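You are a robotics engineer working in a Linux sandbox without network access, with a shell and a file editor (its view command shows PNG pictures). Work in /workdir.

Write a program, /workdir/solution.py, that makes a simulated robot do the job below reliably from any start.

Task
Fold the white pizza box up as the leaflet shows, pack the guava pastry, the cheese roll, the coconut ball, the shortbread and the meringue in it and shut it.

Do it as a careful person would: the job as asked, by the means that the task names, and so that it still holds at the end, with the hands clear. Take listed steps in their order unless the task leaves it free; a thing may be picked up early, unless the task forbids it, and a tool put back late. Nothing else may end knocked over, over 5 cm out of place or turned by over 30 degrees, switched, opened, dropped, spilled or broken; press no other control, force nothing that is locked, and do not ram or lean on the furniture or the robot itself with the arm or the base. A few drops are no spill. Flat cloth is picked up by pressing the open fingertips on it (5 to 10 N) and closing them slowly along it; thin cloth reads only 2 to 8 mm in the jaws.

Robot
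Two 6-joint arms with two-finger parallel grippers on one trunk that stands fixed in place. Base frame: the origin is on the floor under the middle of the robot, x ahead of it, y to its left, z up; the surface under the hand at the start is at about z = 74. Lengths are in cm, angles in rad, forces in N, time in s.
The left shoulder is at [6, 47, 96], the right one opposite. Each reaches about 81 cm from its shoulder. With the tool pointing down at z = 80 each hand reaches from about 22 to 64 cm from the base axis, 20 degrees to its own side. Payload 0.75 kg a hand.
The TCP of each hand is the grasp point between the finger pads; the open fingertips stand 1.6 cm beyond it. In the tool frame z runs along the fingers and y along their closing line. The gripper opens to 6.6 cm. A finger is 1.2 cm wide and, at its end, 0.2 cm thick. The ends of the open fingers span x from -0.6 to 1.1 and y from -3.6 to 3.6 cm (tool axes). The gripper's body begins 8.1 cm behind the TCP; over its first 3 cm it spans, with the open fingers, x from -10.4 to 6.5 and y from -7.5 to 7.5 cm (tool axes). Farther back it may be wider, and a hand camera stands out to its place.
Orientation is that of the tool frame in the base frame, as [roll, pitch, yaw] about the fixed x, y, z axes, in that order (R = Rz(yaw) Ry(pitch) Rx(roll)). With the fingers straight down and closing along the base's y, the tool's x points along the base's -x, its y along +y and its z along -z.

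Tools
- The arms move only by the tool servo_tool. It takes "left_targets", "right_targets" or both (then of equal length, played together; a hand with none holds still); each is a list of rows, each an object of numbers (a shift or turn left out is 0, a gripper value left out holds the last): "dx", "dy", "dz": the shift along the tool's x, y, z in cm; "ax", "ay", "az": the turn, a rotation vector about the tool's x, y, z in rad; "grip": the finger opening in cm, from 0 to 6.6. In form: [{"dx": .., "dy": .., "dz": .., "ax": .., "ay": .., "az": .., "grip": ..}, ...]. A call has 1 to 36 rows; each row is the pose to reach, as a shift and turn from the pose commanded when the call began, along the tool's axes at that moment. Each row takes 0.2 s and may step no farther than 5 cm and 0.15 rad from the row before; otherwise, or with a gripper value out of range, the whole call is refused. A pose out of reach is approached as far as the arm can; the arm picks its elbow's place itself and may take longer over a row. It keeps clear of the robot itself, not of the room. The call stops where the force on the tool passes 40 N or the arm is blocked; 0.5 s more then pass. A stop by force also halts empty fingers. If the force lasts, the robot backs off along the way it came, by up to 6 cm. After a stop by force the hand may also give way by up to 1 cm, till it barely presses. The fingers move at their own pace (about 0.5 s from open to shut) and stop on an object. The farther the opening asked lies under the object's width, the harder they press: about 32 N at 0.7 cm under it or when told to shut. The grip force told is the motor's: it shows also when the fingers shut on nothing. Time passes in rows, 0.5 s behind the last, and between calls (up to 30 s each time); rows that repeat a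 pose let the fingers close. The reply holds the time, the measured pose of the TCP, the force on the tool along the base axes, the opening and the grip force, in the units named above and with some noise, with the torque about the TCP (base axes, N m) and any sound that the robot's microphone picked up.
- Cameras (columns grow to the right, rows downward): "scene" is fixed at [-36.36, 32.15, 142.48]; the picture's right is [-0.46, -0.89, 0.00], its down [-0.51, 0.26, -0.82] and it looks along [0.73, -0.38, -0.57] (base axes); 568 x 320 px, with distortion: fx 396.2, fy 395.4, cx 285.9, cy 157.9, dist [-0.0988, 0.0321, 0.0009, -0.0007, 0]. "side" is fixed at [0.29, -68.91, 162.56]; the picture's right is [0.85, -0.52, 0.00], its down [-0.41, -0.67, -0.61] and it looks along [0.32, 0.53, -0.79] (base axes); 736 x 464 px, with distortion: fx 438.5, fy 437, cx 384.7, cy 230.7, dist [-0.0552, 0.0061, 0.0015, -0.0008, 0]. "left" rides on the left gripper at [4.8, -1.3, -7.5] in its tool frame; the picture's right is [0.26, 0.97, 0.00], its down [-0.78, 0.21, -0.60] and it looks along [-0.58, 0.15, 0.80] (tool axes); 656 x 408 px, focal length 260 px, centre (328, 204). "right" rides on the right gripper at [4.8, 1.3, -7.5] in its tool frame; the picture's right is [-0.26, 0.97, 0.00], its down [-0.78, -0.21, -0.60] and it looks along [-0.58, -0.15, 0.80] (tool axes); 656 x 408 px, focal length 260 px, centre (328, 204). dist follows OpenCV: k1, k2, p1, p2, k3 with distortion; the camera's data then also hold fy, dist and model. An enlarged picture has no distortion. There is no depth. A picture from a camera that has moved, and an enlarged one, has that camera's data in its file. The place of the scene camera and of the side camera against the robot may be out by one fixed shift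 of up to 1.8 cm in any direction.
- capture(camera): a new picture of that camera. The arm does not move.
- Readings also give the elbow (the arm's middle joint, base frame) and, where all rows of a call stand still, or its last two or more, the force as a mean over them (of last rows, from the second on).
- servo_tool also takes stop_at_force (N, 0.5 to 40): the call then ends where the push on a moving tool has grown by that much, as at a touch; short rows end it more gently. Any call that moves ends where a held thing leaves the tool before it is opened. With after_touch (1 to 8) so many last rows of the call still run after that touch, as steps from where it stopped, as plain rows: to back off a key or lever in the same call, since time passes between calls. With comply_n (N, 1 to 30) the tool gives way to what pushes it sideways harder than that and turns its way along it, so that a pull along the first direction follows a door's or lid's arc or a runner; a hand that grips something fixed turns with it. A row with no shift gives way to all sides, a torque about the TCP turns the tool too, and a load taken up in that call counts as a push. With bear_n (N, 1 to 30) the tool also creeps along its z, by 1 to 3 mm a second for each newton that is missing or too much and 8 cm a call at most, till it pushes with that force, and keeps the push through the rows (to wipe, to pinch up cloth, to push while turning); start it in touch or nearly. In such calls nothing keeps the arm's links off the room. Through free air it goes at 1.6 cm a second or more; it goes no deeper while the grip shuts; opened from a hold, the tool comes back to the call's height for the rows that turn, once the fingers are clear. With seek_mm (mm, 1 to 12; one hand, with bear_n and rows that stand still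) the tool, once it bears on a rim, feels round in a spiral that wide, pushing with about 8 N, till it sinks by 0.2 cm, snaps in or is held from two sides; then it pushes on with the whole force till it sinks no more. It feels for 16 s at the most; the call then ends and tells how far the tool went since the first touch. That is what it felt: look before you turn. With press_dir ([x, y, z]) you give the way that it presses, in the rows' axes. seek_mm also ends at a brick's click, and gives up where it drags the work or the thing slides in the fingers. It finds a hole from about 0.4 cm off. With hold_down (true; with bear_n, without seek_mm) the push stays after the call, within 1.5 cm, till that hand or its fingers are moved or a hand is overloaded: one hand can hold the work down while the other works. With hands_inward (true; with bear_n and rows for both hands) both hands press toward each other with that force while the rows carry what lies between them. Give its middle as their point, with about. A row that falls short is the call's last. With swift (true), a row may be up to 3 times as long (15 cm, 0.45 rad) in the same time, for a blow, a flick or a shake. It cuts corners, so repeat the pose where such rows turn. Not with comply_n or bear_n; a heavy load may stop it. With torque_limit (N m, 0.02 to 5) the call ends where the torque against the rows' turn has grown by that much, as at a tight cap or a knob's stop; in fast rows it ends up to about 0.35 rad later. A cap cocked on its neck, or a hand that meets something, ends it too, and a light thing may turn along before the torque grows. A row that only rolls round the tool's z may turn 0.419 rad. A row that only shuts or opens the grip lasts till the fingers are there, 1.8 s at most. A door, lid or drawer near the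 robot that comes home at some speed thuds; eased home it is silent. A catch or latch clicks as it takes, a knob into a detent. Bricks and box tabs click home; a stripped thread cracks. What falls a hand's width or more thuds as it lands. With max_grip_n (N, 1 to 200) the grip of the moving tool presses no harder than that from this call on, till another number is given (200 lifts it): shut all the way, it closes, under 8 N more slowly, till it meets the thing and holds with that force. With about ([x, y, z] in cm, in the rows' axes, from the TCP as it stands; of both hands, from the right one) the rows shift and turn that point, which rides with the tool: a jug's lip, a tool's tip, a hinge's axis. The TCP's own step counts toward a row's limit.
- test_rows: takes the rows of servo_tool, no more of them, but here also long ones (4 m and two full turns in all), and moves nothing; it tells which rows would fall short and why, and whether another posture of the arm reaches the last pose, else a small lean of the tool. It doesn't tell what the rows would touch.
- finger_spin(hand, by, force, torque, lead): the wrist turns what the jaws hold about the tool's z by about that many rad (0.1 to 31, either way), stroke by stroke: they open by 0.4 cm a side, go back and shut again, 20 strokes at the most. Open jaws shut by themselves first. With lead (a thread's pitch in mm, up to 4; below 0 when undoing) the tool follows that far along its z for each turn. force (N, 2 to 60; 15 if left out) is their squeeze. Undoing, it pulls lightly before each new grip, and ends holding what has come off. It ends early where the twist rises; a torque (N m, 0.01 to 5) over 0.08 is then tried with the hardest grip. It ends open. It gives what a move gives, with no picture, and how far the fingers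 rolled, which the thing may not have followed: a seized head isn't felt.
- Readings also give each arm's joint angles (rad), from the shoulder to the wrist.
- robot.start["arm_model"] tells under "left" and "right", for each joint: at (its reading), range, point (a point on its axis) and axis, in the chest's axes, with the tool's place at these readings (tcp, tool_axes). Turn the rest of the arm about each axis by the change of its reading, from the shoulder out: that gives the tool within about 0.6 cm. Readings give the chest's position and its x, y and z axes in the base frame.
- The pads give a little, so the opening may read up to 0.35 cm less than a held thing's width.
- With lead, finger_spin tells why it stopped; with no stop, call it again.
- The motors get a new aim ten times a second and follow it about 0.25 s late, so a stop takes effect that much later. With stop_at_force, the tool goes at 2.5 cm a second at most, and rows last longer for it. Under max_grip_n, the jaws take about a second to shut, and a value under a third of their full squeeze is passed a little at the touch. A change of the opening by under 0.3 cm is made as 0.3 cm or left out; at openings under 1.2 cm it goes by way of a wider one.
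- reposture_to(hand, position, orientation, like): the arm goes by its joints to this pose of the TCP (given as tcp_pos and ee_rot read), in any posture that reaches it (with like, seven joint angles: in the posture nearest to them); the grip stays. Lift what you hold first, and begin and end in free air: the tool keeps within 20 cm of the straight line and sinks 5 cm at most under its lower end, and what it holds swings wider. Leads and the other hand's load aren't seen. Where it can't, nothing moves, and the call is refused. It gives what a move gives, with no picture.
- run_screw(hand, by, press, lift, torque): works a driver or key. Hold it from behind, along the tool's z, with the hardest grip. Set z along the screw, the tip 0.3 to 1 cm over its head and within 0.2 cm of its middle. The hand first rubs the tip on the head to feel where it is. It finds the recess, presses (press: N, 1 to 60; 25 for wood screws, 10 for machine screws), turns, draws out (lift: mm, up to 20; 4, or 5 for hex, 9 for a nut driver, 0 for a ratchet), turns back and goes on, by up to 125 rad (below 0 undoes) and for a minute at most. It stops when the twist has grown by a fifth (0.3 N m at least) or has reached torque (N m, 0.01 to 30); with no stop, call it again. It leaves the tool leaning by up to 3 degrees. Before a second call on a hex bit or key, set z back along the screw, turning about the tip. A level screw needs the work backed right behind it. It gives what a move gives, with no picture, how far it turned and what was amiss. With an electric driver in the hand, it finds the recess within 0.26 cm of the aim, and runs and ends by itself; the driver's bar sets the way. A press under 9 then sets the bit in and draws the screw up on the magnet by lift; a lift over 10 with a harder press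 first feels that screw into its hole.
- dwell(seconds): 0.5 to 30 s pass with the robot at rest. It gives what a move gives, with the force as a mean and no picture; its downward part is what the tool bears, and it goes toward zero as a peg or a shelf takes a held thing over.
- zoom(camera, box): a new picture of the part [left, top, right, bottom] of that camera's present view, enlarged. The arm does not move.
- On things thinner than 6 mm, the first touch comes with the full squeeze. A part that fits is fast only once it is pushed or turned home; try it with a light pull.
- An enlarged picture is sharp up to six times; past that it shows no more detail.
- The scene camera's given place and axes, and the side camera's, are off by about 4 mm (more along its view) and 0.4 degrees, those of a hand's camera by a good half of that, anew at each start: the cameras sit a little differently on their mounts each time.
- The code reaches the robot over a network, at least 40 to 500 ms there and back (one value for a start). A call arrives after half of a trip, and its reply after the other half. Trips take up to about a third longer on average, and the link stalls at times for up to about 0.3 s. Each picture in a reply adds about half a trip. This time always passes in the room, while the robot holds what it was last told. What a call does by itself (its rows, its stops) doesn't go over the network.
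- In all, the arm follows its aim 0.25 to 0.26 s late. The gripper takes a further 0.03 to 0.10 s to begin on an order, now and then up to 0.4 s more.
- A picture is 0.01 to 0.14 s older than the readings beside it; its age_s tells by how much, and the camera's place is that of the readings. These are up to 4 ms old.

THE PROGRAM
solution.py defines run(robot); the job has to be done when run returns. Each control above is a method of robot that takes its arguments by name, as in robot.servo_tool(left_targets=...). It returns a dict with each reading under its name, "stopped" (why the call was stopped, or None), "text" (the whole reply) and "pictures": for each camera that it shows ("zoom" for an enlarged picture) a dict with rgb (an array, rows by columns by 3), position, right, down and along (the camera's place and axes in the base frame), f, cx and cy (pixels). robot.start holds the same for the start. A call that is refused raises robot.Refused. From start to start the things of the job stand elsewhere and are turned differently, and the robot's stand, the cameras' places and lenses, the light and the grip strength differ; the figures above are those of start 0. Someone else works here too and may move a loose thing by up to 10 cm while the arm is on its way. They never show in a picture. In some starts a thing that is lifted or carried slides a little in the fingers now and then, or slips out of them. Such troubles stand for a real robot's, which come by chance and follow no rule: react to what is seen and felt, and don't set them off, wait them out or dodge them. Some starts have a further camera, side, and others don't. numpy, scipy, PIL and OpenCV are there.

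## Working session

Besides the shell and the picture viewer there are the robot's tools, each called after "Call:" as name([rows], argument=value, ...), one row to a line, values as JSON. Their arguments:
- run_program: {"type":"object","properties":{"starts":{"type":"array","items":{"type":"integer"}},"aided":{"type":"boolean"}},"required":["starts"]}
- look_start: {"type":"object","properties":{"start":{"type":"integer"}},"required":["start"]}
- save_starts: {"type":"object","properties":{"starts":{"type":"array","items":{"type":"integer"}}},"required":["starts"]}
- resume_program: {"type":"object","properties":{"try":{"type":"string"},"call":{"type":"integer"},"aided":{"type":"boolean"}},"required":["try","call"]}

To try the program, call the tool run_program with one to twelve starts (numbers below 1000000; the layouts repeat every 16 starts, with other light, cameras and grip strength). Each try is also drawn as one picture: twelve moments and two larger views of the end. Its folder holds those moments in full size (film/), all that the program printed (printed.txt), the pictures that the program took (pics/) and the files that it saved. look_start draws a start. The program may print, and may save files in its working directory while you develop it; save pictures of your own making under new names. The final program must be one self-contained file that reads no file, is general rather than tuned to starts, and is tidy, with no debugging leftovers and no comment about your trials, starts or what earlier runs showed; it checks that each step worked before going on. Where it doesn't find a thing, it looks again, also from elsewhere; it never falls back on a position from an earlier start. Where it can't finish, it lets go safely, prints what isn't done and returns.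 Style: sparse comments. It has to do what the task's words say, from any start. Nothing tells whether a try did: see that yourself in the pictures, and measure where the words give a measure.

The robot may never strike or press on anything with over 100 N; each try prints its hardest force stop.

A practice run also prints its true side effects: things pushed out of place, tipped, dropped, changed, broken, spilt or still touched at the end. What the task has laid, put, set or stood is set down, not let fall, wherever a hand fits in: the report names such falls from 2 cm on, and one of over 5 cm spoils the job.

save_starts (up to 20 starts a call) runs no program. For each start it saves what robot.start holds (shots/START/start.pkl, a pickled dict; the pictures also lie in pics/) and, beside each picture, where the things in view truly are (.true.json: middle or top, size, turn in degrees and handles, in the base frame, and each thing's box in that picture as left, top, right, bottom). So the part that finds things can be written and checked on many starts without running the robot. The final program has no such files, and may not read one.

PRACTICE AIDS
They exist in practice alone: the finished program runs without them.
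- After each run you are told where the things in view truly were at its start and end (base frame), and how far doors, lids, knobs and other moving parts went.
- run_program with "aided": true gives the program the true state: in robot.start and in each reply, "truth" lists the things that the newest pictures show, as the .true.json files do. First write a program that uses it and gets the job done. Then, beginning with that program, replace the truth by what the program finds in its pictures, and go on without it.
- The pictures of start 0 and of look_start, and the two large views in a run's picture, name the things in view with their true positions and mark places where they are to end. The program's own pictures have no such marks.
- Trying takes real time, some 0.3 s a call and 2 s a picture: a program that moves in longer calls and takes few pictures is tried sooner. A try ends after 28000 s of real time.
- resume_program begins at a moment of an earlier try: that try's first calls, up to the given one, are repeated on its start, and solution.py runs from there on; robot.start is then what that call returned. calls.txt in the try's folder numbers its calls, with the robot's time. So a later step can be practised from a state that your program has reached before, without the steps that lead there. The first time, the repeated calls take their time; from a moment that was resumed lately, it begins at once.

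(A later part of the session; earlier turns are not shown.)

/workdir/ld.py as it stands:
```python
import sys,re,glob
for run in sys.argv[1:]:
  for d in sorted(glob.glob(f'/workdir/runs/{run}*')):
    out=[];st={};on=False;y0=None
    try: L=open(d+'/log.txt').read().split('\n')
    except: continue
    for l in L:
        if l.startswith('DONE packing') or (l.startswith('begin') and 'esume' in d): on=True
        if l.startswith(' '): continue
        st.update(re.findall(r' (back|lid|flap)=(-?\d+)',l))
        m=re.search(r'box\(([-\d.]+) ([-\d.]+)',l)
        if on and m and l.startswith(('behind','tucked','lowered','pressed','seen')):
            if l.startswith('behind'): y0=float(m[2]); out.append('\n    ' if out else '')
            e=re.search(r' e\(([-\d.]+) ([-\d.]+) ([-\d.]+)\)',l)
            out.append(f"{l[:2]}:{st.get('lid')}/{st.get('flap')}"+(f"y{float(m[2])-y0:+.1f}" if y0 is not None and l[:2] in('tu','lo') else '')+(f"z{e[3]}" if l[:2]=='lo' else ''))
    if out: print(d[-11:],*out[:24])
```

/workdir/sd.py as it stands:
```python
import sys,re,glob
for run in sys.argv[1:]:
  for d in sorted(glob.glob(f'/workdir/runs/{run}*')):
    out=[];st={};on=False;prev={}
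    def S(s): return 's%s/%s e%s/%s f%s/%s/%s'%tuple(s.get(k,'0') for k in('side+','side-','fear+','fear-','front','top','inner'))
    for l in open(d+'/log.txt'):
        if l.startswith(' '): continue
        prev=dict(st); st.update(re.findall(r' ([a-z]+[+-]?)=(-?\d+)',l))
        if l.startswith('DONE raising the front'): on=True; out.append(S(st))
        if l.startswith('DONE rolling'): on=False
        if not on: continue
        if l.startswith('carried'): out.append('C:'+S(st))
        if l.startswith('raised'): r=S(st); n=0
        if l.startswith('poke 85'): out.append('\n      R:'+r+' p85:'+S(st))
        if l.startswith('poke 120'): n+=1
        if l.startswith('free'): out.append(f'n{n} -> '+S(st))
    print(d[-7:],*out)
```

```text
truly, at the start (base frame, cm): white pizza box middle [28.2, -24.5, 74.1], turned -172.0 degrees; guava pastry middle [46.9, 13.3, 75.4], turned 109.0 degrees; white pizza box inside top [28.3, -24.7, 74.3], turned -172.0 degrees; cheese roll middle [43.9, 21.2, 75.5], turned 109.0 degrees; coconut ball middle [38.5, 11.0, 75.8], turned 104.0 degrees; shortbread middle [33.4, 18.4, 75.3], turned 104.0 degrees; meringue middle [30.1, 8.8, 75.9], turned 106.0 degrees; white pizza box left side middle [41.7, -22.5, 74.1], turned to 0.0 degrees (shut 90.0, open 0.0); white pizza box left front ear middle [39.9, -10.4, 74.1], turned to -0.0 degrees (shut 90.0, open 0.0); white pizza box front wall middle [26.5, -12.6, 74.1], turned to -0.0 degrees (shut 90.0, open 0.0); white pizza box wall top middle [26.1, -9.9, 74.1], turned to -0.0 degrees (shut 90.0, open 0.0); white pizza box inner wall middle [25.7, -7.2, 74.1], turned to 0.0 degrees (shut 90.0, open 0.0); white pizza box left back ear middle [43.4, -34.4, 74.1], turned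 to 0.0 degrees (shut 90.0, open 0.0); baking sheet middle [37.4, 15.1, 74.4], turned 105.0 degrees; white pizza box back wall middle [30.0, -36.5, 74.1], turned to -0.0 degrees (shut 90.0, open 0.0); leaflet middle [62.2, -31.3, 87.3], turned -84.0 degrees
truly, at the end (base frame, cm): white pizza box middle [31.1, -10.9, 74.1], turned 180.0 degrees; guava pastry middle [24.8, -7.2, 75.3], turned 180.0 degrees; white pizza box inside top [31.1, -11.0, 74.3], turned 180.0 degrees; cheese roll middle [24.7, -14.9, 75.4], turned 149.0 degrees; coconut ball middle [37.1, -8.2, 75.7], turned 140.0 degrees; shortbread middle [31.4, -6.6, 75.2], turned 99.0 degrees; meringue middle [31.2, -15.1, 75.8], turned 83.0 degrees; baking sheet middle [37.4, 15.1, 74.4], turned 105.0 degrees; white pizza box wall top middle [31.2, -1.5, 79.0], turned to 83.7 degrees (shut 90.0, open 0.0); white pizza box front wall middle [31.2, -1.2, 76.6], turned to 89.4 degrees (shut 90.0, open 0.0); white pizza box inner wall middle [31.1, -1.9, 76.7], turned to 95.4 degrees (shut 90.0, open 0.0); white pizza box lid flap middle [31.1, -2.3, 76.3], turned to 85.6 degrees (shut 90.0, open 0.0); white pizza box left front ear middle [39.4, -1.5, 76.6], turned to 89.6 degrees (shut 90.0, open 0.0); white pizza box back wall middle [31.1, -20.6, 76.6], turned to 87.8 degrees (shut 90.0, open 0.0); white pizza box right back ear middle [22.6, -20.2, 76.6], turned to 89.8 degrees (shut 90.0, open 0.0); white pizza box left back ear middle [39.6, -20.2, 76.6], turned to 89.8 degrees (shut 90.0, open 0.0)
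truly, parts that move: white pizza box left side turns from 90 (shut) to 0 (open) degrees: 0 at the start, 0 to 145 on the way, 89.5 at the end; white pizza box left front ear turns from 90 (shut) to 0 (open) degrees: -0 at the start, -24.1 to 143.3 on the way, 89.6 at the end; white pizza box front wall turns from 90 (shut) to 0 (open) degrees: -0 at the start, -0.2 to 92.7 on the way, 89.4 at the end; white pizza box wall top turns from 90 (shut) to 0 (open) degrees: -0 at the start, -0 to 150.2 on the way, 83.7 at the end; white pizza box inner wall turns from 90 (shut) to 0 (open) degrees: 0 at the start, -0.9 to 109.5 on the way, 95.4 at the end; white pizza box left back ear turns from 90 (shut) to 0 (open) degrees: 0 at the start, -24.1 to 171.7 on the way, 89.8 at the end; white pizza box back wall turns from 90 (shut) to 0 (open) degrees: -0 at the start, -0.9 to 90.5 on the way, 87.8 at the end; white pizza box lid turns from 90 (shut) to 0 (open) degrees: 0 at the start, -0.8 to 94.2 on the way, 94.2 at the end

start 94: the program ran to its end; ended at 1420 s after 543 calls; force stops 2, the hardest at 40 N; side effects: none; picture: runs/059_start94/film.png
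truly, at the start (base frame, cm): white pizza box middle [37.0, -30.0, 74.1], turned -169.0 degrees; guava pastry middle [57.9, -4.5, 75.4], turned 72.0 degrees; white pizza box inside top [37.1, -30.2, 74.3], turned -169.0 degrees; cheese roll middle [60.2, 3.6, 75.5], turned 72.0 degrees; coconut ball middle [49.8, -1.2, 75.8], turned 67.0 degrees; shortbread middle [50.1, 7.7, 75.3], turned 67.0 degrees; meringue middle [41.7, 2.0, 75.9], turned 69.0 degrees; white pizza box back wall middle [39.4, -41.9, 74.1], turned to -0.0 degrees (shut 90.0, open 0.0); white pizza box left side middle [50.4, -27.4, 74.1], turned to 0.0 degrees (shut 90.0, open 0.0); white pizza box front wall middle [34.7, -18.2, 74.1], turned to -0.0 degrees (shut 90.0, open 0.0); white pizza box left back ear middle [52.6, -39.2, 74.1], turned to 0.0 degrees (shut 90.0, open 0.0); white pizza box right side middle [23.7, -32.7, 74.1], turned to 0.0 degrees (shut 90.0, open 0.0); white pizza box wall top middle [34.2, -15.5, 74.1], turned to -0.0 degrees (shut 90.0, open 0.0); white pizza box left front ear middle [48.0, -15.4, 74.1], turned to -0.0 degrees (shut 90.0, open 0.0); white pizza box right back ear middle [26.0, -44.4, 74.1], turned to 0.0 degrees (shut 90.0, open 0.0); cage roof middle [48.0, 73.0, 78.3], turned -90.0 degrees
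truly, at the end (base frame, cm): white pizza box middle [30.8, -14.3, 74.1], turned 180.0 degrees; guava pastry middle [24.5, -18.6, 75.3], turned -165.0 degrees; white pizza box inside top [30.8, -14.5, 74.3], turned 180.0 degrees; cheese roll middle [30.9, -18.3, 75.4], turned 15.0 degrees; coconut ball middle [31.0, -11.0, 75.7], turned 68.0 degrees; shortbread middle [36.9, -10.8, 75.2], turned 42.0 degrees; meringue middle [36.8, -18.8, 75.8], turned -2.0 degrees; white pizza box back wall middle [30.8, -24.1, 76.6], turned to 87.8 degrees (shut 90.0, open 0.0); white pizza box right back ear middle [22.4, -23.6, 76.6], turned to 90.0 degrees (shut 90.0, open 0.0); white pizza box left back ear middle [39.3, -23.7, 76.6], turned to 89.9 degrees (shut 90.0, open 0.0); white pizza box wall top middle [30.8, -5.0, 79.0], turned to 83.3 degrees (shut 90.0, open 0.0); white pizza box front wall middle [30.8, -4.6, 76.6], turned to 89.4 degrees (shut 90.0, open 0.0); white pizza box inner wall middle [30.8, -5.4, 76.7], turned to 95.8 degrees (shut 90.0, open 0.0); white pizza box right front ear middle [22.6, -5.0, 76.6], turned to 89.6 degrees (shut 90.0, open 0.0); white pizza box lid middle [30.8, -15.0, 78.6], turned to 94.2 degrees (shut 90.0, open 0.0); white pizza box lid flap middle [30.8, -5.8, 76.3], turned to 85.6 degrees (shut 90.0, open 0.0)
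truly, parts that move: white pizza box back wall turns from 90 (shut) to 0 (open) degrees: -0 at the start, -0.3 to 90.5 on the way, 87.8 at the end; white pizza box left side turns from 90 (shut) to 0 (open) degrees: 0 at the start, 0 to 142.3 on the way, 89.6 at the end; white pizza box front wall turns from 90 (shut) to 0 (open) degrees: -0 at the start, -0.2 to 93.9 on the way, 89.4 at the end; white pizza box left back ear turns from 90 (shut) to 0 (open) degrees: 0 at the start, -16.4 to 172 on the way, 89.9 at the end; white pizza box right side turns from 90 (shut) to 0 (open) degrees: 0 at the start, 0 to 141.8 on the way, 89.6 at the end; white pizza box wall top turns from 90 (shut) to 0 (open) degrees: -0 at the start, -0 to 152.3 on the way, 83.3 at the end; white pizza box left front ear turns from 90 (shut) to 0 (open) degrees: -0 at the start, -16.4 to 144.7 on the way, 89.6 at the end; white pizza box right back ear turns from 90 (shut) to 0 (open) degrees: 0 at the start, -15.4 to 172 on the way, 90 at the end

start 95: the program ran to its end; ended at 1307 s after 488 calls; force stops 5, the hardest at 45 N; side effects: none; picture: runs/059_start95/film.png
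truly, at the start (base frame, cm): white pizza box middle [44.9, -23.0, 74.1], turned 173.0 degrees; guava pastry middle [44.2, 19.0, 75.4], turned -54.0 degrees; white pizza box inside top [44.9, -23.2, 74.3], turned 173.0 degrees; cheese roll middle [49.3, 12.3, 75.5], turned -54.0 degrees; coconut ball middle [51.6, 23.6, 75.8], turned -59.0 degrees; shortbread middle [58.6, 18.0, 75.3], turned -60.0 degrees; meringue middle [59.0, 28.1, 75.9], turned -57.0 degrees; white pizza box right front ear middle [33.0, -9.1, 74.1], turned to -0.0 degrees (shut 90.0, open 0.0); white pizza box wall top middle [46.8, -8.3, 74.1], turned to -0.0 degrees (shut 90.0, open 0.0); white pizza box front wall middle [46.4, -11.1, 74.1], turned to -0.0 degrees (shut 90.0, open 0.0); white pizza box inner wall middle [47.1, -5.7, 74.1], turned to 0.0 degrees (shut 90.0, open 0.0); white pizza box right side middle [31.4, -21.3, 74.1], turned to 0.0 degrees (shut 90.0, open 0.0); baking sheet middle [53.8, 20.0, 74.4], turned -59.0 degrees; white pizza box right back ear middle [29.9, -33.2, 74.1], turned to 0.0 degrees (shut 90.0, open 0.0); white pizza box left front ear middle [59.9, -12.6, 74.1], turned to -0.0 degrees (shut 90.0, open 0.0); white pizza box back wall middle [43.3, -35.0, 74.1], turned to -0.0 degrees (shut 90.0, open 0.0)
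truly, at the end (base frame, cm): white pizza box middle [31.9, -10.7, 74.1], turned -178.0 degrees; guava pastry middle [31.1, -14.4, 75.3], turned -73.0 degrees; white pizza box inside top [31.9, -10.9, 74.3], turned -178.0 degrees; cheese roll middle [25.3, -7.0, 75.4], turned -89.0 degrees; coconut ball middle [38.2, -13.8, 75.7], turned -61.0 degrees; shortbread middle [32.1, -8.1, 75.2], turned -56.0 degrees; meringue middle [37.5, -7.9, 75.8], turned -59.0 degrees; baking sheet middle [53.8, 20.0, 74.4], turned -59.0 degrees; white pizza box wall top middle [31.6, -1.4, 78.9], turned to 91.0 degrees (shut 90.0, open 0.0); white pizza box front wall middle [31.6, -1.0, 76.6], turned to 89.4 degrees (shut 90.0, open 0.0); white pizza box inner wall middle [31.6, -1.8, 76.6], turned to 88.1 degrees (shut 90.0, open 0.0); white pizza box lid flap middle [31.6, -2.2, 76.3], turned to 86.7 degrees (shut 90.0, open 0.0); white pizza box right front ear middle [23.3, -1.6, 76.6], turned to 89.6 degrees (shut 90.0, open 0.0); white pizza box back wall middle [32.2, -20.4, 76.6], turned to 88.8 degrees (shut 90.0, open 0.0); white pizza box right back ear middle [23.7, -20.3, 76.6], turned to 90.2 degrees (shut 90.0, open 0.0); white pizza box left back ear middle [40.6, -19.6, 76.6], turned to 94.0 degrees (shut 90.0, open 0.0)
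truly, parts that move: white pizza box right front ear turns from 90 (shut) to 0 (open) degrees: -0 at the start, -15.6 to 149.9 on the way, 89.6 at the end; white pizza box wall top turns from 90 (shut) to 0 (open) degrees: -0 at the start, -0.1 to 149.6 on the way, 91 at the end; white pizza box front wall turns from 90 (shut) to 0 (open) degrees: -0 at the start, -0.2 to 92.2 on the way, 89.4 at the end; white pizza box inner wall turns from 90 (shut) to 0 (open) degrees: 0 at the start, -0.2 to 109.4 on the way, 88.1 at the end; white pizza box right side turns from 90 (shut) to 0 (open) degrees: 0 at the start, 0 to 141.8 on the way, 89.5 at the end; white pizza box right back ear turns from 90 (shut) to 0 (open) degrees: 0 at the start, -15.6 to 168.5 on the way, 90.2 at the end; white pizza box left front ear turns from 90 (shut) to 0 (open) degrees: -0 at the start, -20.8 to 145.2 on the way, 89.6 at the end; white pizza box back wall turns from 90 (shut) to 0 (open) degrees: -0 at the start, -0.5 to 90.5 on the way, 88.8 at the end
```

```bash
cd /workdir; for s in 80 81 83 84 86 87 88 89 91 93 94 95; do echo "== $s $(grep -E '^(DONE|TROUBLE)' runs/059_start$s/log.txt | sed -E 's/^(DONE|TROUBLE) ([a-z]+ [a-z]+ [a-z]+)[^#]*#([0-9]+).*/\1:\3/' | tr '\n' ' ' | cut -c1-300)"; done; python3 sd.py 059; python3 ld.py 059
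```

```text
== 80 DONE:12 DONE:77 DONE:119 DONE:169 DONE:240 DONE:327 DONE:346 DONE:511 DONE:533 
== 81 DONE:12 DONE:71 DONE:113 DONE:163 DONE:235 DONE:329 DONE:348 DONE:436 DONE:458 
== 83 DONE:12 DONE:73 DONE:121 DONE:171 DONE:245 DONE:334 DONE:353 DONE:451 TROUBLE:504 TROUBLE:541 TROUBLE:558 
== 84 DONE:12 DONE:57 DONE:93 DONE:144 DONE:254 DONE:345 DONE:364 DONE:463 DONE:485 
== 86 DONE:13 DONE:74 DONE:110 DONE:160 DONE:234 DONE:323 DONE:343 DONE:543 DONE:565 
== 87 DONE:13 DONE:81 DONE:117 DONE:167 DONE:239 DONE:328 DONE:347 DONE:431 DONE:453 
== 88 DONE:12 DONE:76 DONE:112 DONE:162 DONE:234 DONE:338 DONE:357 DONE:461 DONE:484 
== 89 DONE:13 DONE:90 DONE:138 DONE:189 DONE:302 DONE:415 DONE:433 DONE:520 DONE:542 
== 91 DONE:12 DONE:69 DONE:105 DONE:156 DONE:228 DONE:328 DONE:347 DONE:436 DONE:458 
== 93 DONE:12 DONE:83 DONE:142 DONE:197 DONE:268 DONE:443 DONE:462 DONE:562 DONE:584 
== 94 DONE:12 DONE:82 DONE:118 DONE:168 DONE:244 DONE:392 DONE:411 DONE:519 DONE:541 
== 95 DONE:12 DONE:64 DONE:100 DONE:145 DONE:238 DONE:357 DONE:376 DONE:464 DONE:486 
start80 s72/72 e79/80 f36/68/9 C:s72/80 e79/80 f35/68/9 C:s84/80 e79/80 f35/68/9 
      R:s81/79 e101/104 f89/63/9 p85:s85/84 e106/110 f92/72/6 n1 -> s89/89 e90/90 f89/82/97
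start81 s72/73 e80/79 f36/68/8 C:s72/81 e80/79 f35/68/8 C:s83/81 e80/79 f35/68/8 
      R:s81/78 e101/104 f89/63/8 p85:s85/84 e107/110 f92/74/6 n1 -> s89/89 e90/90 f90/82/97
start83 s75/75 e79/80 f47/64/9 C:s85/75 e82/80 f46/64/9 
      R:s83/78 e95/103 f88/62/9 p85:s88/89 e98/109 f91/85/5 n3 -> s89/89 e90/90 f89/84/95
start84 s79/72 e79/80 f36/68/9 C:s79/80 e79/81 f37/68/9 C:s81/80 e79/81 f37/68/9 
      R:s80/79 e106/106 f92/61/9 p85:s83/83 e110/111 f92/70/6 n9 -> s89/89 e90/90 f90/81/98
start86 s72/74 e79/80 f36/68/9 C:s72/83 e79/81 f36/68/9 C:s82/83 e79/81 f36/68/9 
      R:s80/80 e101/100 f88/64/9 p85:s86/86 e109/108 f91/77/4 n1 -> s89/89 e90/90 f90/80/99
start87 s72/75 e79/81 f35/68/9 C:s72/83 e79/81 f35/68/9 C:s83/83 e79/81 f35/68/9 
      R:s80/81 e102/101 f89/63/9 p85:s85/85 e108/108 f91/75/6 n1 -> s89/89 e90/90 f90/81/98
start88 s74/72 e79/80 f38/67/9 C:s74/80 e79/80 f38/67/9 C:s84/80 e80/80 f37/67/9 
      R:s80/77 e94/98 f83/66/9 p85:s86/85 e102/109 f88/81/3 n1 -> s89/89 e90/90 f90/81/98
start89 s71/73 e79/81 f37/68/9 C:s71/82 e79/81 f36/68/9 C:s82/82 e80/81 f37/68/9 
      R:s80/80 e106/81 f92/62/9 p85:s84/84 e109/81 f92/71/7 n5 -> s81/82 e81/81 f53/77/5 
      R:s82/82 e100/81 f90/60/4 p85:s85/85 e103/81 f91/69/12 n1 -> s89/89 e90/81 f90/80/99
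start91 s70/72 e80/80 f46/65/9 C:s70/80 e80/80 f45/65/9 C:s81/80 e80/80 f43/65/9 
      R:s80/79 e100/101 f89/60/9 p85:s85/85 e108/109 f92/74/6 n2 -> s89/89 e90/90 f90/82/98
start93 s79/74 e79/80 f38/66/9 C:s79/82 e79/80 f37/66/9 C:s82/82 e79/80 f37/66/9 
      R:s79/79 e97/80 f85/63/9 p85:s86/86 e107/80 f88/82/3 n1 -> s89/89 e90/80 f89/82/97
start94 s72/73 e80/79 f46/66/8 C:s72/80 e80/79 f45/66/8 C:s82/80 e80/79 f44/66/8 
      R:s81/79 e102/104 f90/63/8 p85:s84/84 e107/110 f92/72/7 n2 -> s89/89 e90/90 f90/81/98
start95 s71/74 e79/80 f41/71/4 C:s71/81 e79/80 f41/71/4 C:s82/81 e79/80 f41/71/4 
      R:s80/80 e106/107 f91/62/4 p85:s83/83 e110/111 f92/69/9 n5 -> s89/89 e90/90 f89/85/94
059_start80  be:9/75 tu:62/108y+0.0 lo:81/117y+0.0z0.2 pr:95/84 se:94/84
059_start81  be:None/70 tu:69/96y-0.1 lo:88/90y-1.2z-0.4 pr:94/86 se:94/86
059_start83  be:6/73 tu:69/98y+0.0 lo:88/90y-0.2z-0.4 pr:94/85 se:94/85 
     be:94/85 tu:94/85y+1.3 lo:94/85y+1.3z-0.2 pr:93/87 
     be:93/86 tu:93/86y+0.7 lo:93/86y+0.7z-0.1 pr:92/88 se:93/86
059_start84  be:None/76 tu:62/104y+0.0 lo:83/111y+0.2z0.3 pr:93/87 se:94/86
059_start86  be:None/75 tu:62/103y+0.1 lo:83/115y+0.2z0.2 pr:94/86 se:94/85
059_start87  be:None/70 tu:63/99y+0.0 lo:87/90y-0.3z-0.2 pr:92/88 se:93/87
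059_start88  be:None/72 tu:69/96y-0.1 lo:87/90y-1.0z-0.3 pr:94/86 se:94/86
059_start89  be:10/73 tu:64/102y+0.0 lo:87/90y-0.3z-0.2 pr:93/87 se:94/86
059_start91  be:None/72 tu:64/101y+0.0 lo:87/90y-0.1z-0.3 pr:93/87 se:94/86
059_start93  be:10/73 tu:62/103y+0.0 lo:86/91y-0.3z0.2 pr:94/86 se:94/86
059_start94  be:None/74 tu:65/103y+0.0 lo:86/111y+0.0z-0.1 pr:94/86 se:94/86
059_start95  be:None/72 tu:65/103y+0.0 lo:83/119y+0.1z-0.0 pr:93/87 se:93/87
```

```bash
cd /workdir; cat dev/pack.py
```

```text
from lid import *
from pastry import *

INSIDE = np.array([[-9.9, -8.5], [9.9, 7.7]])
PLACES = np.array([(x, y) for x in (-6.2, 0, 6.2) for y in (3.4, -4.2)])
SPOTS = np.stack(np.meshgrid(np.arange(-7.7, 7.8, 0.7), np.arange(-6.3, 5.7, 0.7)), -1).reshape(-1, 2)
LEANS = (0, 10, 18, 25, 31, 37, 43)
CARRYING, GENTLE = 7.2, 3.0


class Relief:
    """The heights of the box and the pastries, widened by a margin."""
    CELL, CORNER = 0.2, np.array([0.0, -100.0])

    def __init__(self, box, folds, pastries, margin):
        self.z = np.zeros((500, 800), np.float32)
        for name, F in list(panel_frames(folds).items())[1:]:
            poly, (n, d) = np.array(PANELS[name][3]), PRISMS[name]
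            P = np.stack(np.meshgrid(*(np.arange(a, b, 0.12) for a, b in zip(poly.min(0), poly.max(0))), (-0.13, 0.13)), -1).reshape(-1, 3)
            P = apply(box @ F, P[(P @ n.T < d + 0.01).all(1)])
            np.maximum.at(self.z, self.cells(P), P[:, 2] - TABLE)
        for name, place in pastries.items():
            for ring in pastry_points(name, place).reshape(-1, len(COMPASS), 3):
                top = cv2.fillConvexPoly(np.zeros_like(self.z), np.c_[self.cells(ring)[::-1]].astype(np.int32), ring[0, 2] - TABLE + 0.5)
                self.z = np.maximum(self.z, top)
        k = 2 * round(margin / self.CELL) + 1
        self.z = cv2.dilate(self.z, cv2.getStructuringElement(cv2.MORPH_ELLIPSE, (k, k)))
        self.z += margin * (self.z > 0)

    def cells(self, P):
        ij = np.clip(((P[..., :2] - self.CORNER) / self.CELL).round().astype(int), 0, np.array(self.z.shape) - 1)
        return ij[..., 0], ij[..., 1]

    def clears(self, P):
        return (P[..., 2] - TABLE > self.z[self.cells(P)]).all(-1)


def grasp(place, yaw, lean):
    """The hand's pose round a pastry, leaning back toward its camera."""
    R, rise = upright(yaw, lean, yaw + 180), 0.45 + 0.45 * np.sin(np.radians(lean))
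    return frame(R, np.array([*place[:2], TABLE + FOOT + rise]) + 0.5 * R[:, 2] * [1, 1, 0])


def hand_points(T, opening):
    return apply(T, np.vstack([HULL[::2], fingers(opening)]))


def apart(A, B):
    return np.linalg.norm(gap(A, B) * [1, 1, 0, 0, 0, 10])


class Packer(Shutter):
    def __init__(self, robot):
        super().__init__(robot)
        self.loose, self.packed, self.last, self.vacated = {}, {}, {}, []

    def pastries(self, but=None):
        B = self.box()
        inside = {n: np.r_[apply(B, [*p[:2], 0])[:2], p[2] + self.x[BOX][2]] for n, p in self.packed.items()}
        return {n: p for n, p in {**self.loose, **inside}.items() if n != but}

    def reliefs(self, but):
        return [Relief(self.box(), self.folds, self.pastries(but), margin) for margin in (0.2, 0.5, 0.9)]

    def can_lift(self, side, T):
        return self.reaches(side, T) and self.reaches(side, raised(T, CARRYING))

    def picks(self, side, name, lean, reliefs):
        """Yaws at which a hand can take a pastry, each with a cost."""
        width, length, radius = PASTRIES[name][:3]
        place, arm = self.loose[name], self.arms[side]
        period, found = 10 if 2 * radius == length else 90 if width == length else 180, {}
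        for turn in range(0, 360, 10):
            yaw, askew = np.degrees(place[2]) + 90 + turn, min(turn % period, -turn % period)
            T = grasp(place, yaw, lean)
            room = askew <= 20 and arm.slack(T) > 0.8 and sum(r.clears(hand_points(T, min(WIDE, width + 1.8))) for r in reliefs)
            if room and self.can_lift(side, T):
                found[yaw] = 0.8 * (3 - room) + 0.3 * max(0, 3 - arm.slack(T)) + askew ** 2 / 300
        return found

    def puts(self, name, lean, reliefs):
        """Places and yaws at which a pastry can be let go in the box, cheapest first."""
        width, B, found = PASTRIES[name][0], self.box(), []
        free = [p for p in PLACES if all(np.linalg.norm(p - q[:2]) > 3.5 for q in self.packed.values())]
        away = np.linalg.norm(SPOTS[:, None] - (free or PLACES), axis=2).min(1)
        spots = apply(B, np.c_[SPOTS, 0 * away]) * [1, 1, 0]
        for yaw in np.degrees(self.x[BOX][2]) + np.arange(0, 360, 15):
            body = pastry_points(name, (0, 0, np.radians(yaw - 90)))
            P = np.vstack([hand_points(grasp((0, 0), yaw, lean), width + 0.9), body + 0.1 * UP])
            flat = (body @ B[:3, :3])[:, :2]
            fits = np.flatnonzero(((SPOTS + flat.min(0) > INSIDE[0]) & (SPOTS + flat.max(0) < INSIDE[1])).all(1))
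            for relief, cost in zip(reliefs, (3, 0.7, 0)):
                fits = fits[relief.clears(spots[fits, None] + P[P[:, 2] < TABLE + 15])]
                found += [(cost + 0.6 * away[i] ** 1.5, spots[i], yaw) for i in fits]
        return sorted(found, key=lambda f: f[0])

    def first_put(self, side, lean, puts):
        """The cheapest of these puts that a hand reaches."""
        for cost, spot, yaw in puts:
            T = grasp(spot, yaw, lean)
            slack = self.arms[side].slack(T)
            if slack > 1.2 and all(self.can_lift(side, frame(p=step) @ T) for step in ((0, 0, 0), (0.7, -0.7 * np.sign(PARK[side][1, 3]), 0))):
                return cost + (0.08 * min(slack, 12) if side == 'left' else 0.8), spot, yaw
        return None

    def plan_carry(self, name, relay=None):
        """The best hand, lean and yaw to take a pastry with, and where and at what yaw to put it."""
        reliefs, plans = self.reliefs(name), []
        for lean in LEANS:
            if plans and min(p[0] for p in plans) < 0.07 * lean:
                break
            picks = {side: self.picks(side, name, lean, reliefs) for side in CAL}
            if relay is not None:
                puts = [(0, relay, yaw) for yaw in range(0, 360, 15)
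                        if reliefs[1].clears(np.vstack([hand_points(grasp(relay, yaw, lean), WIDE), pastry_points(name, (*relay, np.radians(yaw - 90)))]))]
            else:
                puts = self.puts(name, lean, reliefs) if any(picks.values()) else []
            for side in filter(picks.get, CAL):
                put = self.first_put(side, lean, puts)
                if put:
                    more, yaw = min((c + abs((y - put[2] + 180) % 360 - 180) / 200, y) for y, c in picks[side].items())
                    plans.append((put[0] + more + 0.07 * lean, side, lean, yaw, *put[1:]))
        return min(plans, key=lambda p: p[0])[1:] if plans else None

    def spot(self, view):
        """Note the pastries that a picture shows, in the box or outside it."""
        seen = spot_pastries(view, self.camera(view))
        for name, place in list(seen.items()):
            known = [n for n, p in self.pastries().items() if np.linalg.norm(place[:2] - p[:2]) < 2]
            if place[3] > 0.22 and known:
                if name not in known:
                    del seen[name]
                continue
            for other, p in self.pastries().items():
                if other == name or np.linalg.norm(place[:2] - p[:2]) < 2:
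                    self.loose.pop(other, None), self.packed.pop(other, None)
            P = apply(inv(self.box()), pastry_points(name, place))[:, :2]
            if ((P > INSIDE[0] - 0.6) & (P < INSIDE[1] + 0.6)).all():
                self.packed[name] = np.r_[P.mean(0), place[2] - self.x[BOX][2]]
            else:
                self.loose[name] = place[:3]
            self.last[name] = place[:2]
        self.note_seen(view.side, seen)
        return seen

    def note_seen(self, side, seen):
        pass

    def look_at(self, side, point, turn=0.0, distance=31.0):
        """Point a hand's camera at a place on the table, if the arm can."""
        x, y = np.array(point) - self.arms[side].point[1][:2]
        yaw = np.degrees(np.arctan2(y, x))
        for lean in (0, 12, 24):
            R = upright(yaw + turn, lean, yaw + 180)
            T = frame(R, np.array([*point, TABLE]) - R @ (MOUNT[side][:3, 3] - TIP + distance * np.array([-0.29, -0.04 * MOUNT[side][1, 3], 0.96])))
            if self.arms[side].slack(T) > 3 and self.reaches(side, T):
                self.use(side)
                self.hop(side, T, WIDE, 18)
                return True
        return False

    def find_pastries(self):
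        """Look over the table, and in and round the box, until every pastry is accounted for."""
        middle = self.x[BOX][:2]
        places = [('left', p) for n, p in self.last.items() if n not in self.pastries()]
        if not self.loose:
            places += [('left', p) for p in ((40, 20), (47, 11), (32, 20), (56, 18), middle + [0, 13])]
            places += [('right', middle + d) for d in ((0, 0), (-2, 12), (14, 4), (16, -14), (-4, -22))]
        for turn, distance in ((0, 31), (70, 27), (-70, 24)):
            for side, point in places:
                if len(self.pastries()) == len(PASTRIES):
                    return
                if self.look_at(side, point, turn, distance):
                    self.spot(self.shot(side))

    def close_in(self, side, name, lean, yaw, trust):
        """Stand over a pastry and measure it. Gives the pose to grasp it in, or None if it isn't there."""
        first = self.loose[name]
        period = np.pi / (1 + (name == 'guava pastry')) if 2 * PASTRIES[name][2] != PASTRIES[name][1] else 1e-3

        def aim():
            turned = (self.loose[name][2] - first[2] + period / 2) % period - period / 2
            return grasp(self.loose[name], yaw + np.degrees(turned), lean), abs(turned)

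        for back in (9.0, 4.8, 9.0):
            self.hop(side, aim()[0] @ frame(p=[0, 0, -back]), WIDE, 8 * (back > 5))
            seen = name in self.spot(self.shot(side))
            if not seen and back > 5 and not trust:
                self.loose.pop(name, None)
            if name not in self.loose or np.linalg.norm((self.loose[name] - first)[:2]) > 2 or aim()[1] > 0.3:
                return None
            if seen and back < 5:
                break
        return aim()[0]

    def reach_down(self, side, above, T, opening=None):
        self.move(side, [(above, opening)], 2)
        self.learn(side)
        return self.move(side, [(above, opening), (T, opening)], 1.2)

    def set_down(self, side, T):
        arm = self.arms[side]
        self.reach_down(side, raised(T, 1.5), T)
        held = arm.opening > 1.2
        opening = min(WIDE, arm.opening + 0.9)
        self.note('down', side)
        self.move(side, [(T, opening)] * 3 + [(raised(T, 2), opening), (raised(T, CARRYING), opening)], 1.5)
        self.load = None
        return held

    def put_back(self):
        self.hop(self.load, raised(self.origin, CARRYING), None, CARRYING + 1.2)
        self.set_down(self.load, self.origin)

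    def confirm(self, view):
        """Whether a picture, much hidden by pastries, shows the box about where it was."""
        x, P, B = self.x.copy(), self.P.copy(), self.box()
        self.loosen(0.5, 0.015)
        if self.best_fit([view], self.rivals(), least=45, share=0.45) and apart(B, self.box()) < 1.5:
            return True
        self.store(x, P)
        return False

    def check_box(self, side):
        """See where the box is with the loaded hand's camera, or else whether the other's shows it moved."""
        x, P, B = self.x.copy(), self.P.copy(), self.box()
        if self.confirm(self.shot(side)):
            return True
        seen = self.glance([self.shot(OTHER[side])], drift=1.5)
        if apart(B, self.box()) < 2:
            self.store(x, P)
        return seen

    def carry(self, name, plan, trust, relay=False):
        side, lean, take, spot, yaw = plan
        arm, (width, length, *_) = self.arms[side], PASTRIES[name]
        self.use(side)
        T = self.close_in(side, name, lean, take, trust)
        if T is None or not self.can_lift(side, T):
            return
        self.reach_down(side, T @ frame(p=[0, 0, -3.5]), T, min(WIDE, width + 1.8))
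        self.move(side, [(T, 0)] * 11, max_grip_n=GENTLE)
        self.note('taken', side)
        origin = self.loose.pop(name)
        if not 1.2 < arm.opening < min(6.3, width + 1.3):
            self.move(side, [(T, WIDE)] * 3 + [(raised(T, CARRYING), WIDE)])
            return
        self.move(side, [(raised(T, 1), 0), (raised(T, CARRYING), 0)], 1.5)
        self.load, self.origin = side, T
        for _ in range(3):
            if arm.opening > 1.2:
                self.hop(side, raised(grasp(spot, yaw, lean), CARRYING), None, CARRYING + 1.2)
            self.note('carried', side)
            if arm.opening < 1.2:
                self.load = None
                return
            B = self.box()
            if not relay and not self.check_box(side):
                break
            place = self.box() @ inv(B) @ grasp(spot, yaw, lean)
            if apart(B, self.box()) < 1.2 and self.can_lift(side, place):
                if self.set_down(side, place) and not relay:
                    self.packed[name] = np.r_[apply(inv(B), [*spot[:2], 0])[:2], np.radians(yaw - 90) - self.x[BOX][2]]
                    self.vacated.append(origin[:2])
                self.hop(side, self.above(side, raised(place, CARRYING), 3), WIDE)
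                view = self.shot(side)
                self.confirm(view)
                self.spot(view)
                return
            put = self.first_put(side, lean, self.puts(name, lean, self.reliefs(name)))
            if put is None:
                break
            _, spot, yaw = put
        self.put_back()
        self.park('left')
        self.overview()

    def check_packed(self):
        """Look into the box; a pastry that doesn't show there is looked for outside."""
        seen = set()
        for turn in (0, 60, -60):
            if seen != set(PASTRIES) and self.look_at('right', self.x[BOX][:2], turn, 29) and self.see():
                seen |= set(self.spot(self.seen[0]))
        doubtful = {n: self.packed.pop(n) for n in set(self.packed) - seen}
        self.find_pastries()
        self.packed.update({n: p for n, p in doubtful.items() if n not in self.pastries()})
        return not self.loose

    def pack(self):
        tries = dict.fromkeys(PASTRIES, 0)
        if self.look_at('left', self.x[BOX][:2], distance=25):
            self.glance([self.shot('left')], drift=0.3)
        for _ in range(22):
            if len(self.packed) == len(PASTRIES) and self.check_packed():
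                return
            self.find_pastries()
            shoulder = self.arms['left'].point[1][:2]
            names = sorted(self.loose, key=lambda n: -max(60, np.linalg.norm(self.loose[n][:2] - shoulder)) - PASTRIES[n][1] + 3 * tries[n])
            name, plan = next(((n, p) for n in names for p in [self.plan_carry(n)] if p), (None, None))
            relay = plan is None
            if relay:
                spots = sorted(self.vacated, key=lambda p: np.linalg.norm(p - self.arms['right'].point[1][:2]))
                name, plan = next(((n, p) for n in names for s in spots[:3] if np.linalg.norm(s - self.loose[n][:2]) > 4
                                   for p in [self.plan_carry(n, s)] if p), (None, None))
            if plan is None:
                break
            self.note(f'plan {name} {plan[:2]} {plan[2]:.0f} {plan[4]:.0f} {np.round(plan[3][:2], 1)}')
            self.carry(name, plan, tries[name] % 2 == 1, relay)
            tries[name] += 1
        if len(self.packed) < len(PASTRIES):
            raise Unfinished('not packed: ' + ', '.join(n for n in PASTRIES if n not in self.packed))
```

```bash
cd /workdir; python3 pk.py 059_start86 | cut -c1-230; echo; python3 pk.py 059_start87 | cut -c1-230; cat pk.py; cat dev/pastry.py
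```

```text
ok l n444 s0.82(0.5 -0.2 -0.2) l[coc sho gua che] l[sho coc gua che] l[sho gua che coc mer] 
cheese roll left 25 366 271 [ 32.8 -12.2] #352: l[che gua] l[che] take2.02 carr2.05 ok l n165 s0.78(0.5 -0.2 -0.3) down2.05 ok l n355 s0.79(0.6 -0.2 -0.4) l[] 
guava pastry left 43 296 286 [ 33.  -18.5] #367: l[gua] l[] l[gua] take4.29 carr4.29 ok l n94 s0.88(0.5 -0.0 -0.3) down4.29 ok l n279 s0.81(0.5 -0.1 -0.2) l[] 
coconut ball left 18 300 256 [ 27.3 -12.2] #384: l[coc] l[coc] take3.71 carr0.00 l[] l[coc] 
shortbread right 37 390 196 [ 26.7 -19.9] #398: r[] l[sho coc mer] 
meringue right 10 380 331 [ 39.3 -19.7] #404: r[coc mer] r[mer] take3.97 carr3.97 NO r n26 s0.89(0.5 -0.1 -0.3) ok l n484 s0.76(1.1 -0.5 -0.1) down3.97 ok r n123 s0.94(0.6 -0.2 -0.4) r[mer*] 
shortbread right 37 400 196 [ 26.7 -20. ] #421: r[] r[] r[] take5.09 carr5.09 NO r n42 s0.79(0.5 -0.2 -0.2) ok l n537 s0.77(1.2 -0.5 -0.2) down5.09 ok r n74 s0.87(0.5 -0.1 -0.2) r[] 
coconut ball right 18 440 151 [ 26.6 -12.2] #439: r[coc] r[coc] 
coconut ball right 18 420 151 [ 26.6 -12.2] #443: r[coc] r[coc] take3.68 carr3.68 NO r n45 s0.95(0.5 -0.3 -0.3) ok l n470 s0.71(0.9 -0.3 -0.5) down3.68 ok r n118 s0.89(0.5 -0.3 -0.2) r[] ok r n337 s0.94(0.4 -0.2 -0.0) r[coc* mer*]

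ok l n386 s0.90(-0.4 -0.1 -0.3) l[sho coc gua che mer] 
meringue left 25 300 285 [ 31.6 -13.9] #352: l[mer] l[mer] take3.94 carr3.94 ok l n171 s0.88(-0.3 -0.1 -0.2) down3.94 ok l n262 s0.89(-0.3 0.0 -0.1) l[] 
cheese roll left 0 318 -0 [25.4 -6.1] #367: l[sho gua che] l[sho che] take2.21 carr2.21 ok l n121 s0.63(-0.4 -0.1 -0.4) down2.21 ok l n227 s0.78(-0.4 -0.0 -0.4) l[che*] 
shortbread left 10 280 285 [36.6 -6.1] #382: l[sho] l[sho] take5.11 carr5.11 ok l n141 s0.67(-0.4 0.1 -0.3) down5.11 ok l n257 s0.80(-0.3 0.1 -0.3) l[sho*] 
guava pastry left 10 321 345 [30.4 -6.7] #397: l[coc gua] l[coc gua] take4.24 carr4.24 NO l n40 s0.98(-0.5 -0.0 -0.3) ok r n637 s0.93(-0.4 -0.2 -0.4) down4.26 ok l n143 s0.96(-0.4 -0.0 -0.5) l[sho* mer*] 
coconut ball left 25 240 240 [ 25.3 -13.1] #413: l[coc] l[coc] take3.71 carr3.71 ok l n106 s0.75(-0.4 0.1 -0.0) down3.71 ok l n217 s0.74(-0.4 -0.0 -0.0) l[] ok r n354 s0.97(-0.3 -0.1 0.1) r[sho* coc* gua* che* mer*]
import re,sys
run=sys.argv[1]; on=False; a,b=(int(sys.argv[2]),int(sys.argv[3])) if len(sys.argv)>2 else (0,9999); out=[]; n=0
for l in open(f'runs/{run}/log.txt'):
    if l.startswith('DONE rais') and 'lid' in l[:22]: on=True; continue
    if l.startswith('DONE pack'): break
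    m=re.search(r'#(\d+)',l); n=int(m[1]) if m else n
    if not on or not a<=n<=b: continue
    s=l.strip()
    if s.startswith('plan'): out.append('\n'+re.sub(r"[(),']",'',s.split(' #')[0][5:])+f' #{n}:')
    elif s.startswith('spot'): out.append(s[5]+'['+' '.join(re.findall(r'([a-z]{3}\*?) \(',s))+']')
    elif s.startswith(('taken','carried','down')): out.append(s[:4]+re.search(r' w([0-9.-]+)',s)[1]+(' STOP' if 'stopped' in s else '')+(' '+s.split('heard')[1][:20] if 'heard' in s else ''))
    elif s.startswith(('ok','NO')): out.append(' '.join(s.split()[:5]).replace(f'#{n} ','')+(re.search(r'off\([^)]*\)',s)[0][3:] if 'off' in s else ''))
    else: out.append(s[:60])
print(' '.join(out))
from scene import *

FOOT = 0.4
# name: (width, length, corner radius, (height, inset) of its outlines, colour)
PASTRIES = {'guava pastry': (4.8, 4.8, 0.5, ((0, 0.05), (1.0, 0), (1.7, 0.5), (2.1, 1.3)), 'golden'),
            'cheese roll': (2.9, 6.7, 1.2, ((0, 0.5), (0.5, 0.1), (1.0, 0), (1.7, 0.3), (2.2, 1.1)), 'golden'),
            'coconut ball': (3.8, 3.8, 1.9, ((0, 0.6), (0.6, 0.1), (1.2, 0), (1.9, 0.2), (2.5, 0.7), (2.9, 1.5)), 'golden'),
            'shortbread': (5.2, 5.2, 2.6, ((0, 0.05), (1.1, 0.05), (1.5, 0.3)), 'golden'),
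            'meringue': (4.2, 4.2, 2.1, ((0, 0.3), (0.6, 0.05), (1.4, 0.5), (3.0, 2.0)), 'pink')}
COMPASS = np.array([(np.cos(a), np.sin(a)) for a in (np.arange(24) + 0.5) * np.pi / 12])


def pastry_points(name, place):
    width, length, radius, outlines, _ = PASTRIES[name]
    half, rings = np.array([width, length]) / 2, []
    for z, inset in outlines:
        r = max(radius - inset, 0)
        rings.append(np.c_[np.sign(COMPASS) * (half - inset - r) + r * COMPASS, np.full(len(COMPASS), z)])
    return apply(frame(rv(UP * place[2]), (*place[:2], TABLE + FOOT)), np.vstack(rings))


def tints(view):
    """How golden and how pink each pixel is."""
    r, g, b = np.moveaxis(np.log(cv2.GaussianBlur(view.rgb.astype(np.float32), (0, 0), 1.0) + 12), 2, 0)
    return {'golden': g - b + 0.3 * np.maximum(r - g, 0), 'pink': r + b - 2 * g + 0.12 * (g - 5.5)}, r - g, g


def outlines(tint, hidden, levels, contrast):
    """Outlines of patches that stand out from their surroundings, each cut at about half its height."""
    for level in levels:
        mask = cv2.morphologyEx((tint > level).astype(np.uint8), cv2.MORPH_OPEN, np.ones((3, 3), np.uint8))
        for contour in cv2.findContours(mask & ~hidden, cv2.RETR_LIST, cv2.CHAIN_APPROX_NONE)[0]:
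            if not -30000 < cv2.contourArea(contour, True) < -150:
                continue
            inside = cv2.fillConvexPoly(np.zeros_like(mask), cv2.convexHull(contour), 1)
            near, far = (cv2.dilate(inside, np.ones((k, k), np.uint8)) > 0 for k in (5, 13))
            low, high = np.percentile(tint[far & ~near], 65), np.percentile(tint[inside > 0], 60)
            if high - low > contrast and 0.2 < (level - low) / (high - low) < 0.6 and (near & (hidden > 0)).sum() < 12:
                yield contour[:, 0], inside > 0


def spot_pastries(view, pose):
    """The pastries that a picture shows whole: name -> (x, y, turn, misfit)."""
    eye, level = pose[:3, 3], TABLE + FOOT + 1

    def flat(rays):
        return eye[:2] + rays[:, :2] * (level - eye[2]) / np.minimum(rays[:, 2:], -0.05)

    colours, red, bright = tints(view)
    hidden = np.pad(view.hidden[2:-2, 2:-2], 2, constant_values=1)
    terms, found = np.c_[COMPASS, np.ones(len(COMPASS))], {}
    for colour, levels, contrast in (('golden', np.arange(0.1, 0.7, 0.05), 0.14), ('pink', np.arange(-0.2, 0.16, 0.02), 0.05)):
        for contour, inside in outlines(colours[colour], hidden, levels, contrast):
            P = flat(view.rays(pose, contour))
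            reach, middle = (P @ COMPASS.T).max(0), P.mean(0)
            near = 12 < middle[0] < 78 and -60 < middle[1] < 44 and np.linalg.norm(middle - eye[:2]) < 1.5 * (eye[2] - level)
            warm = np.median(bright[inside]) > 4.4 and np.percentile(red[inside], 80) > 0.04
            if not (near and warm) or np.ptp(P, axis=0).max() > 10 or (colour == 'pink' and np.median(colours['golden'][inside]) > 0.26):
                continue
            fits = []
            for name, (width, length, radius, _, own) in PASTRIES.items():
                for turn in np.radians(np.arange(0, 1 if 2 * radius == length else 90 if width == length else 180, 3)) if own == colour else ():
                    off = reach - (flat(pastry_points(name, (*middle, turn)) - eye) @ COMPASS.T).max(0)
                    shift = terms.T @ off / (terms ** 2).sum(0)
                    fits.append((np.std(off - terms @ shift) + 0.5 * abs(shift[2]), name, *(middle + shift[:2]), turn))
            misfit, name, *place = min(fits)
            if misfit < min(0.42, found.get(name, [1])[-1]):
                found[name] = np.array([*place, misfit])
    return {n: p for n, p in found.items() if not any(q[3] < p[3] and np.linalg.norm((p - q)[:2]) < 2 for q in found.values())}
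```

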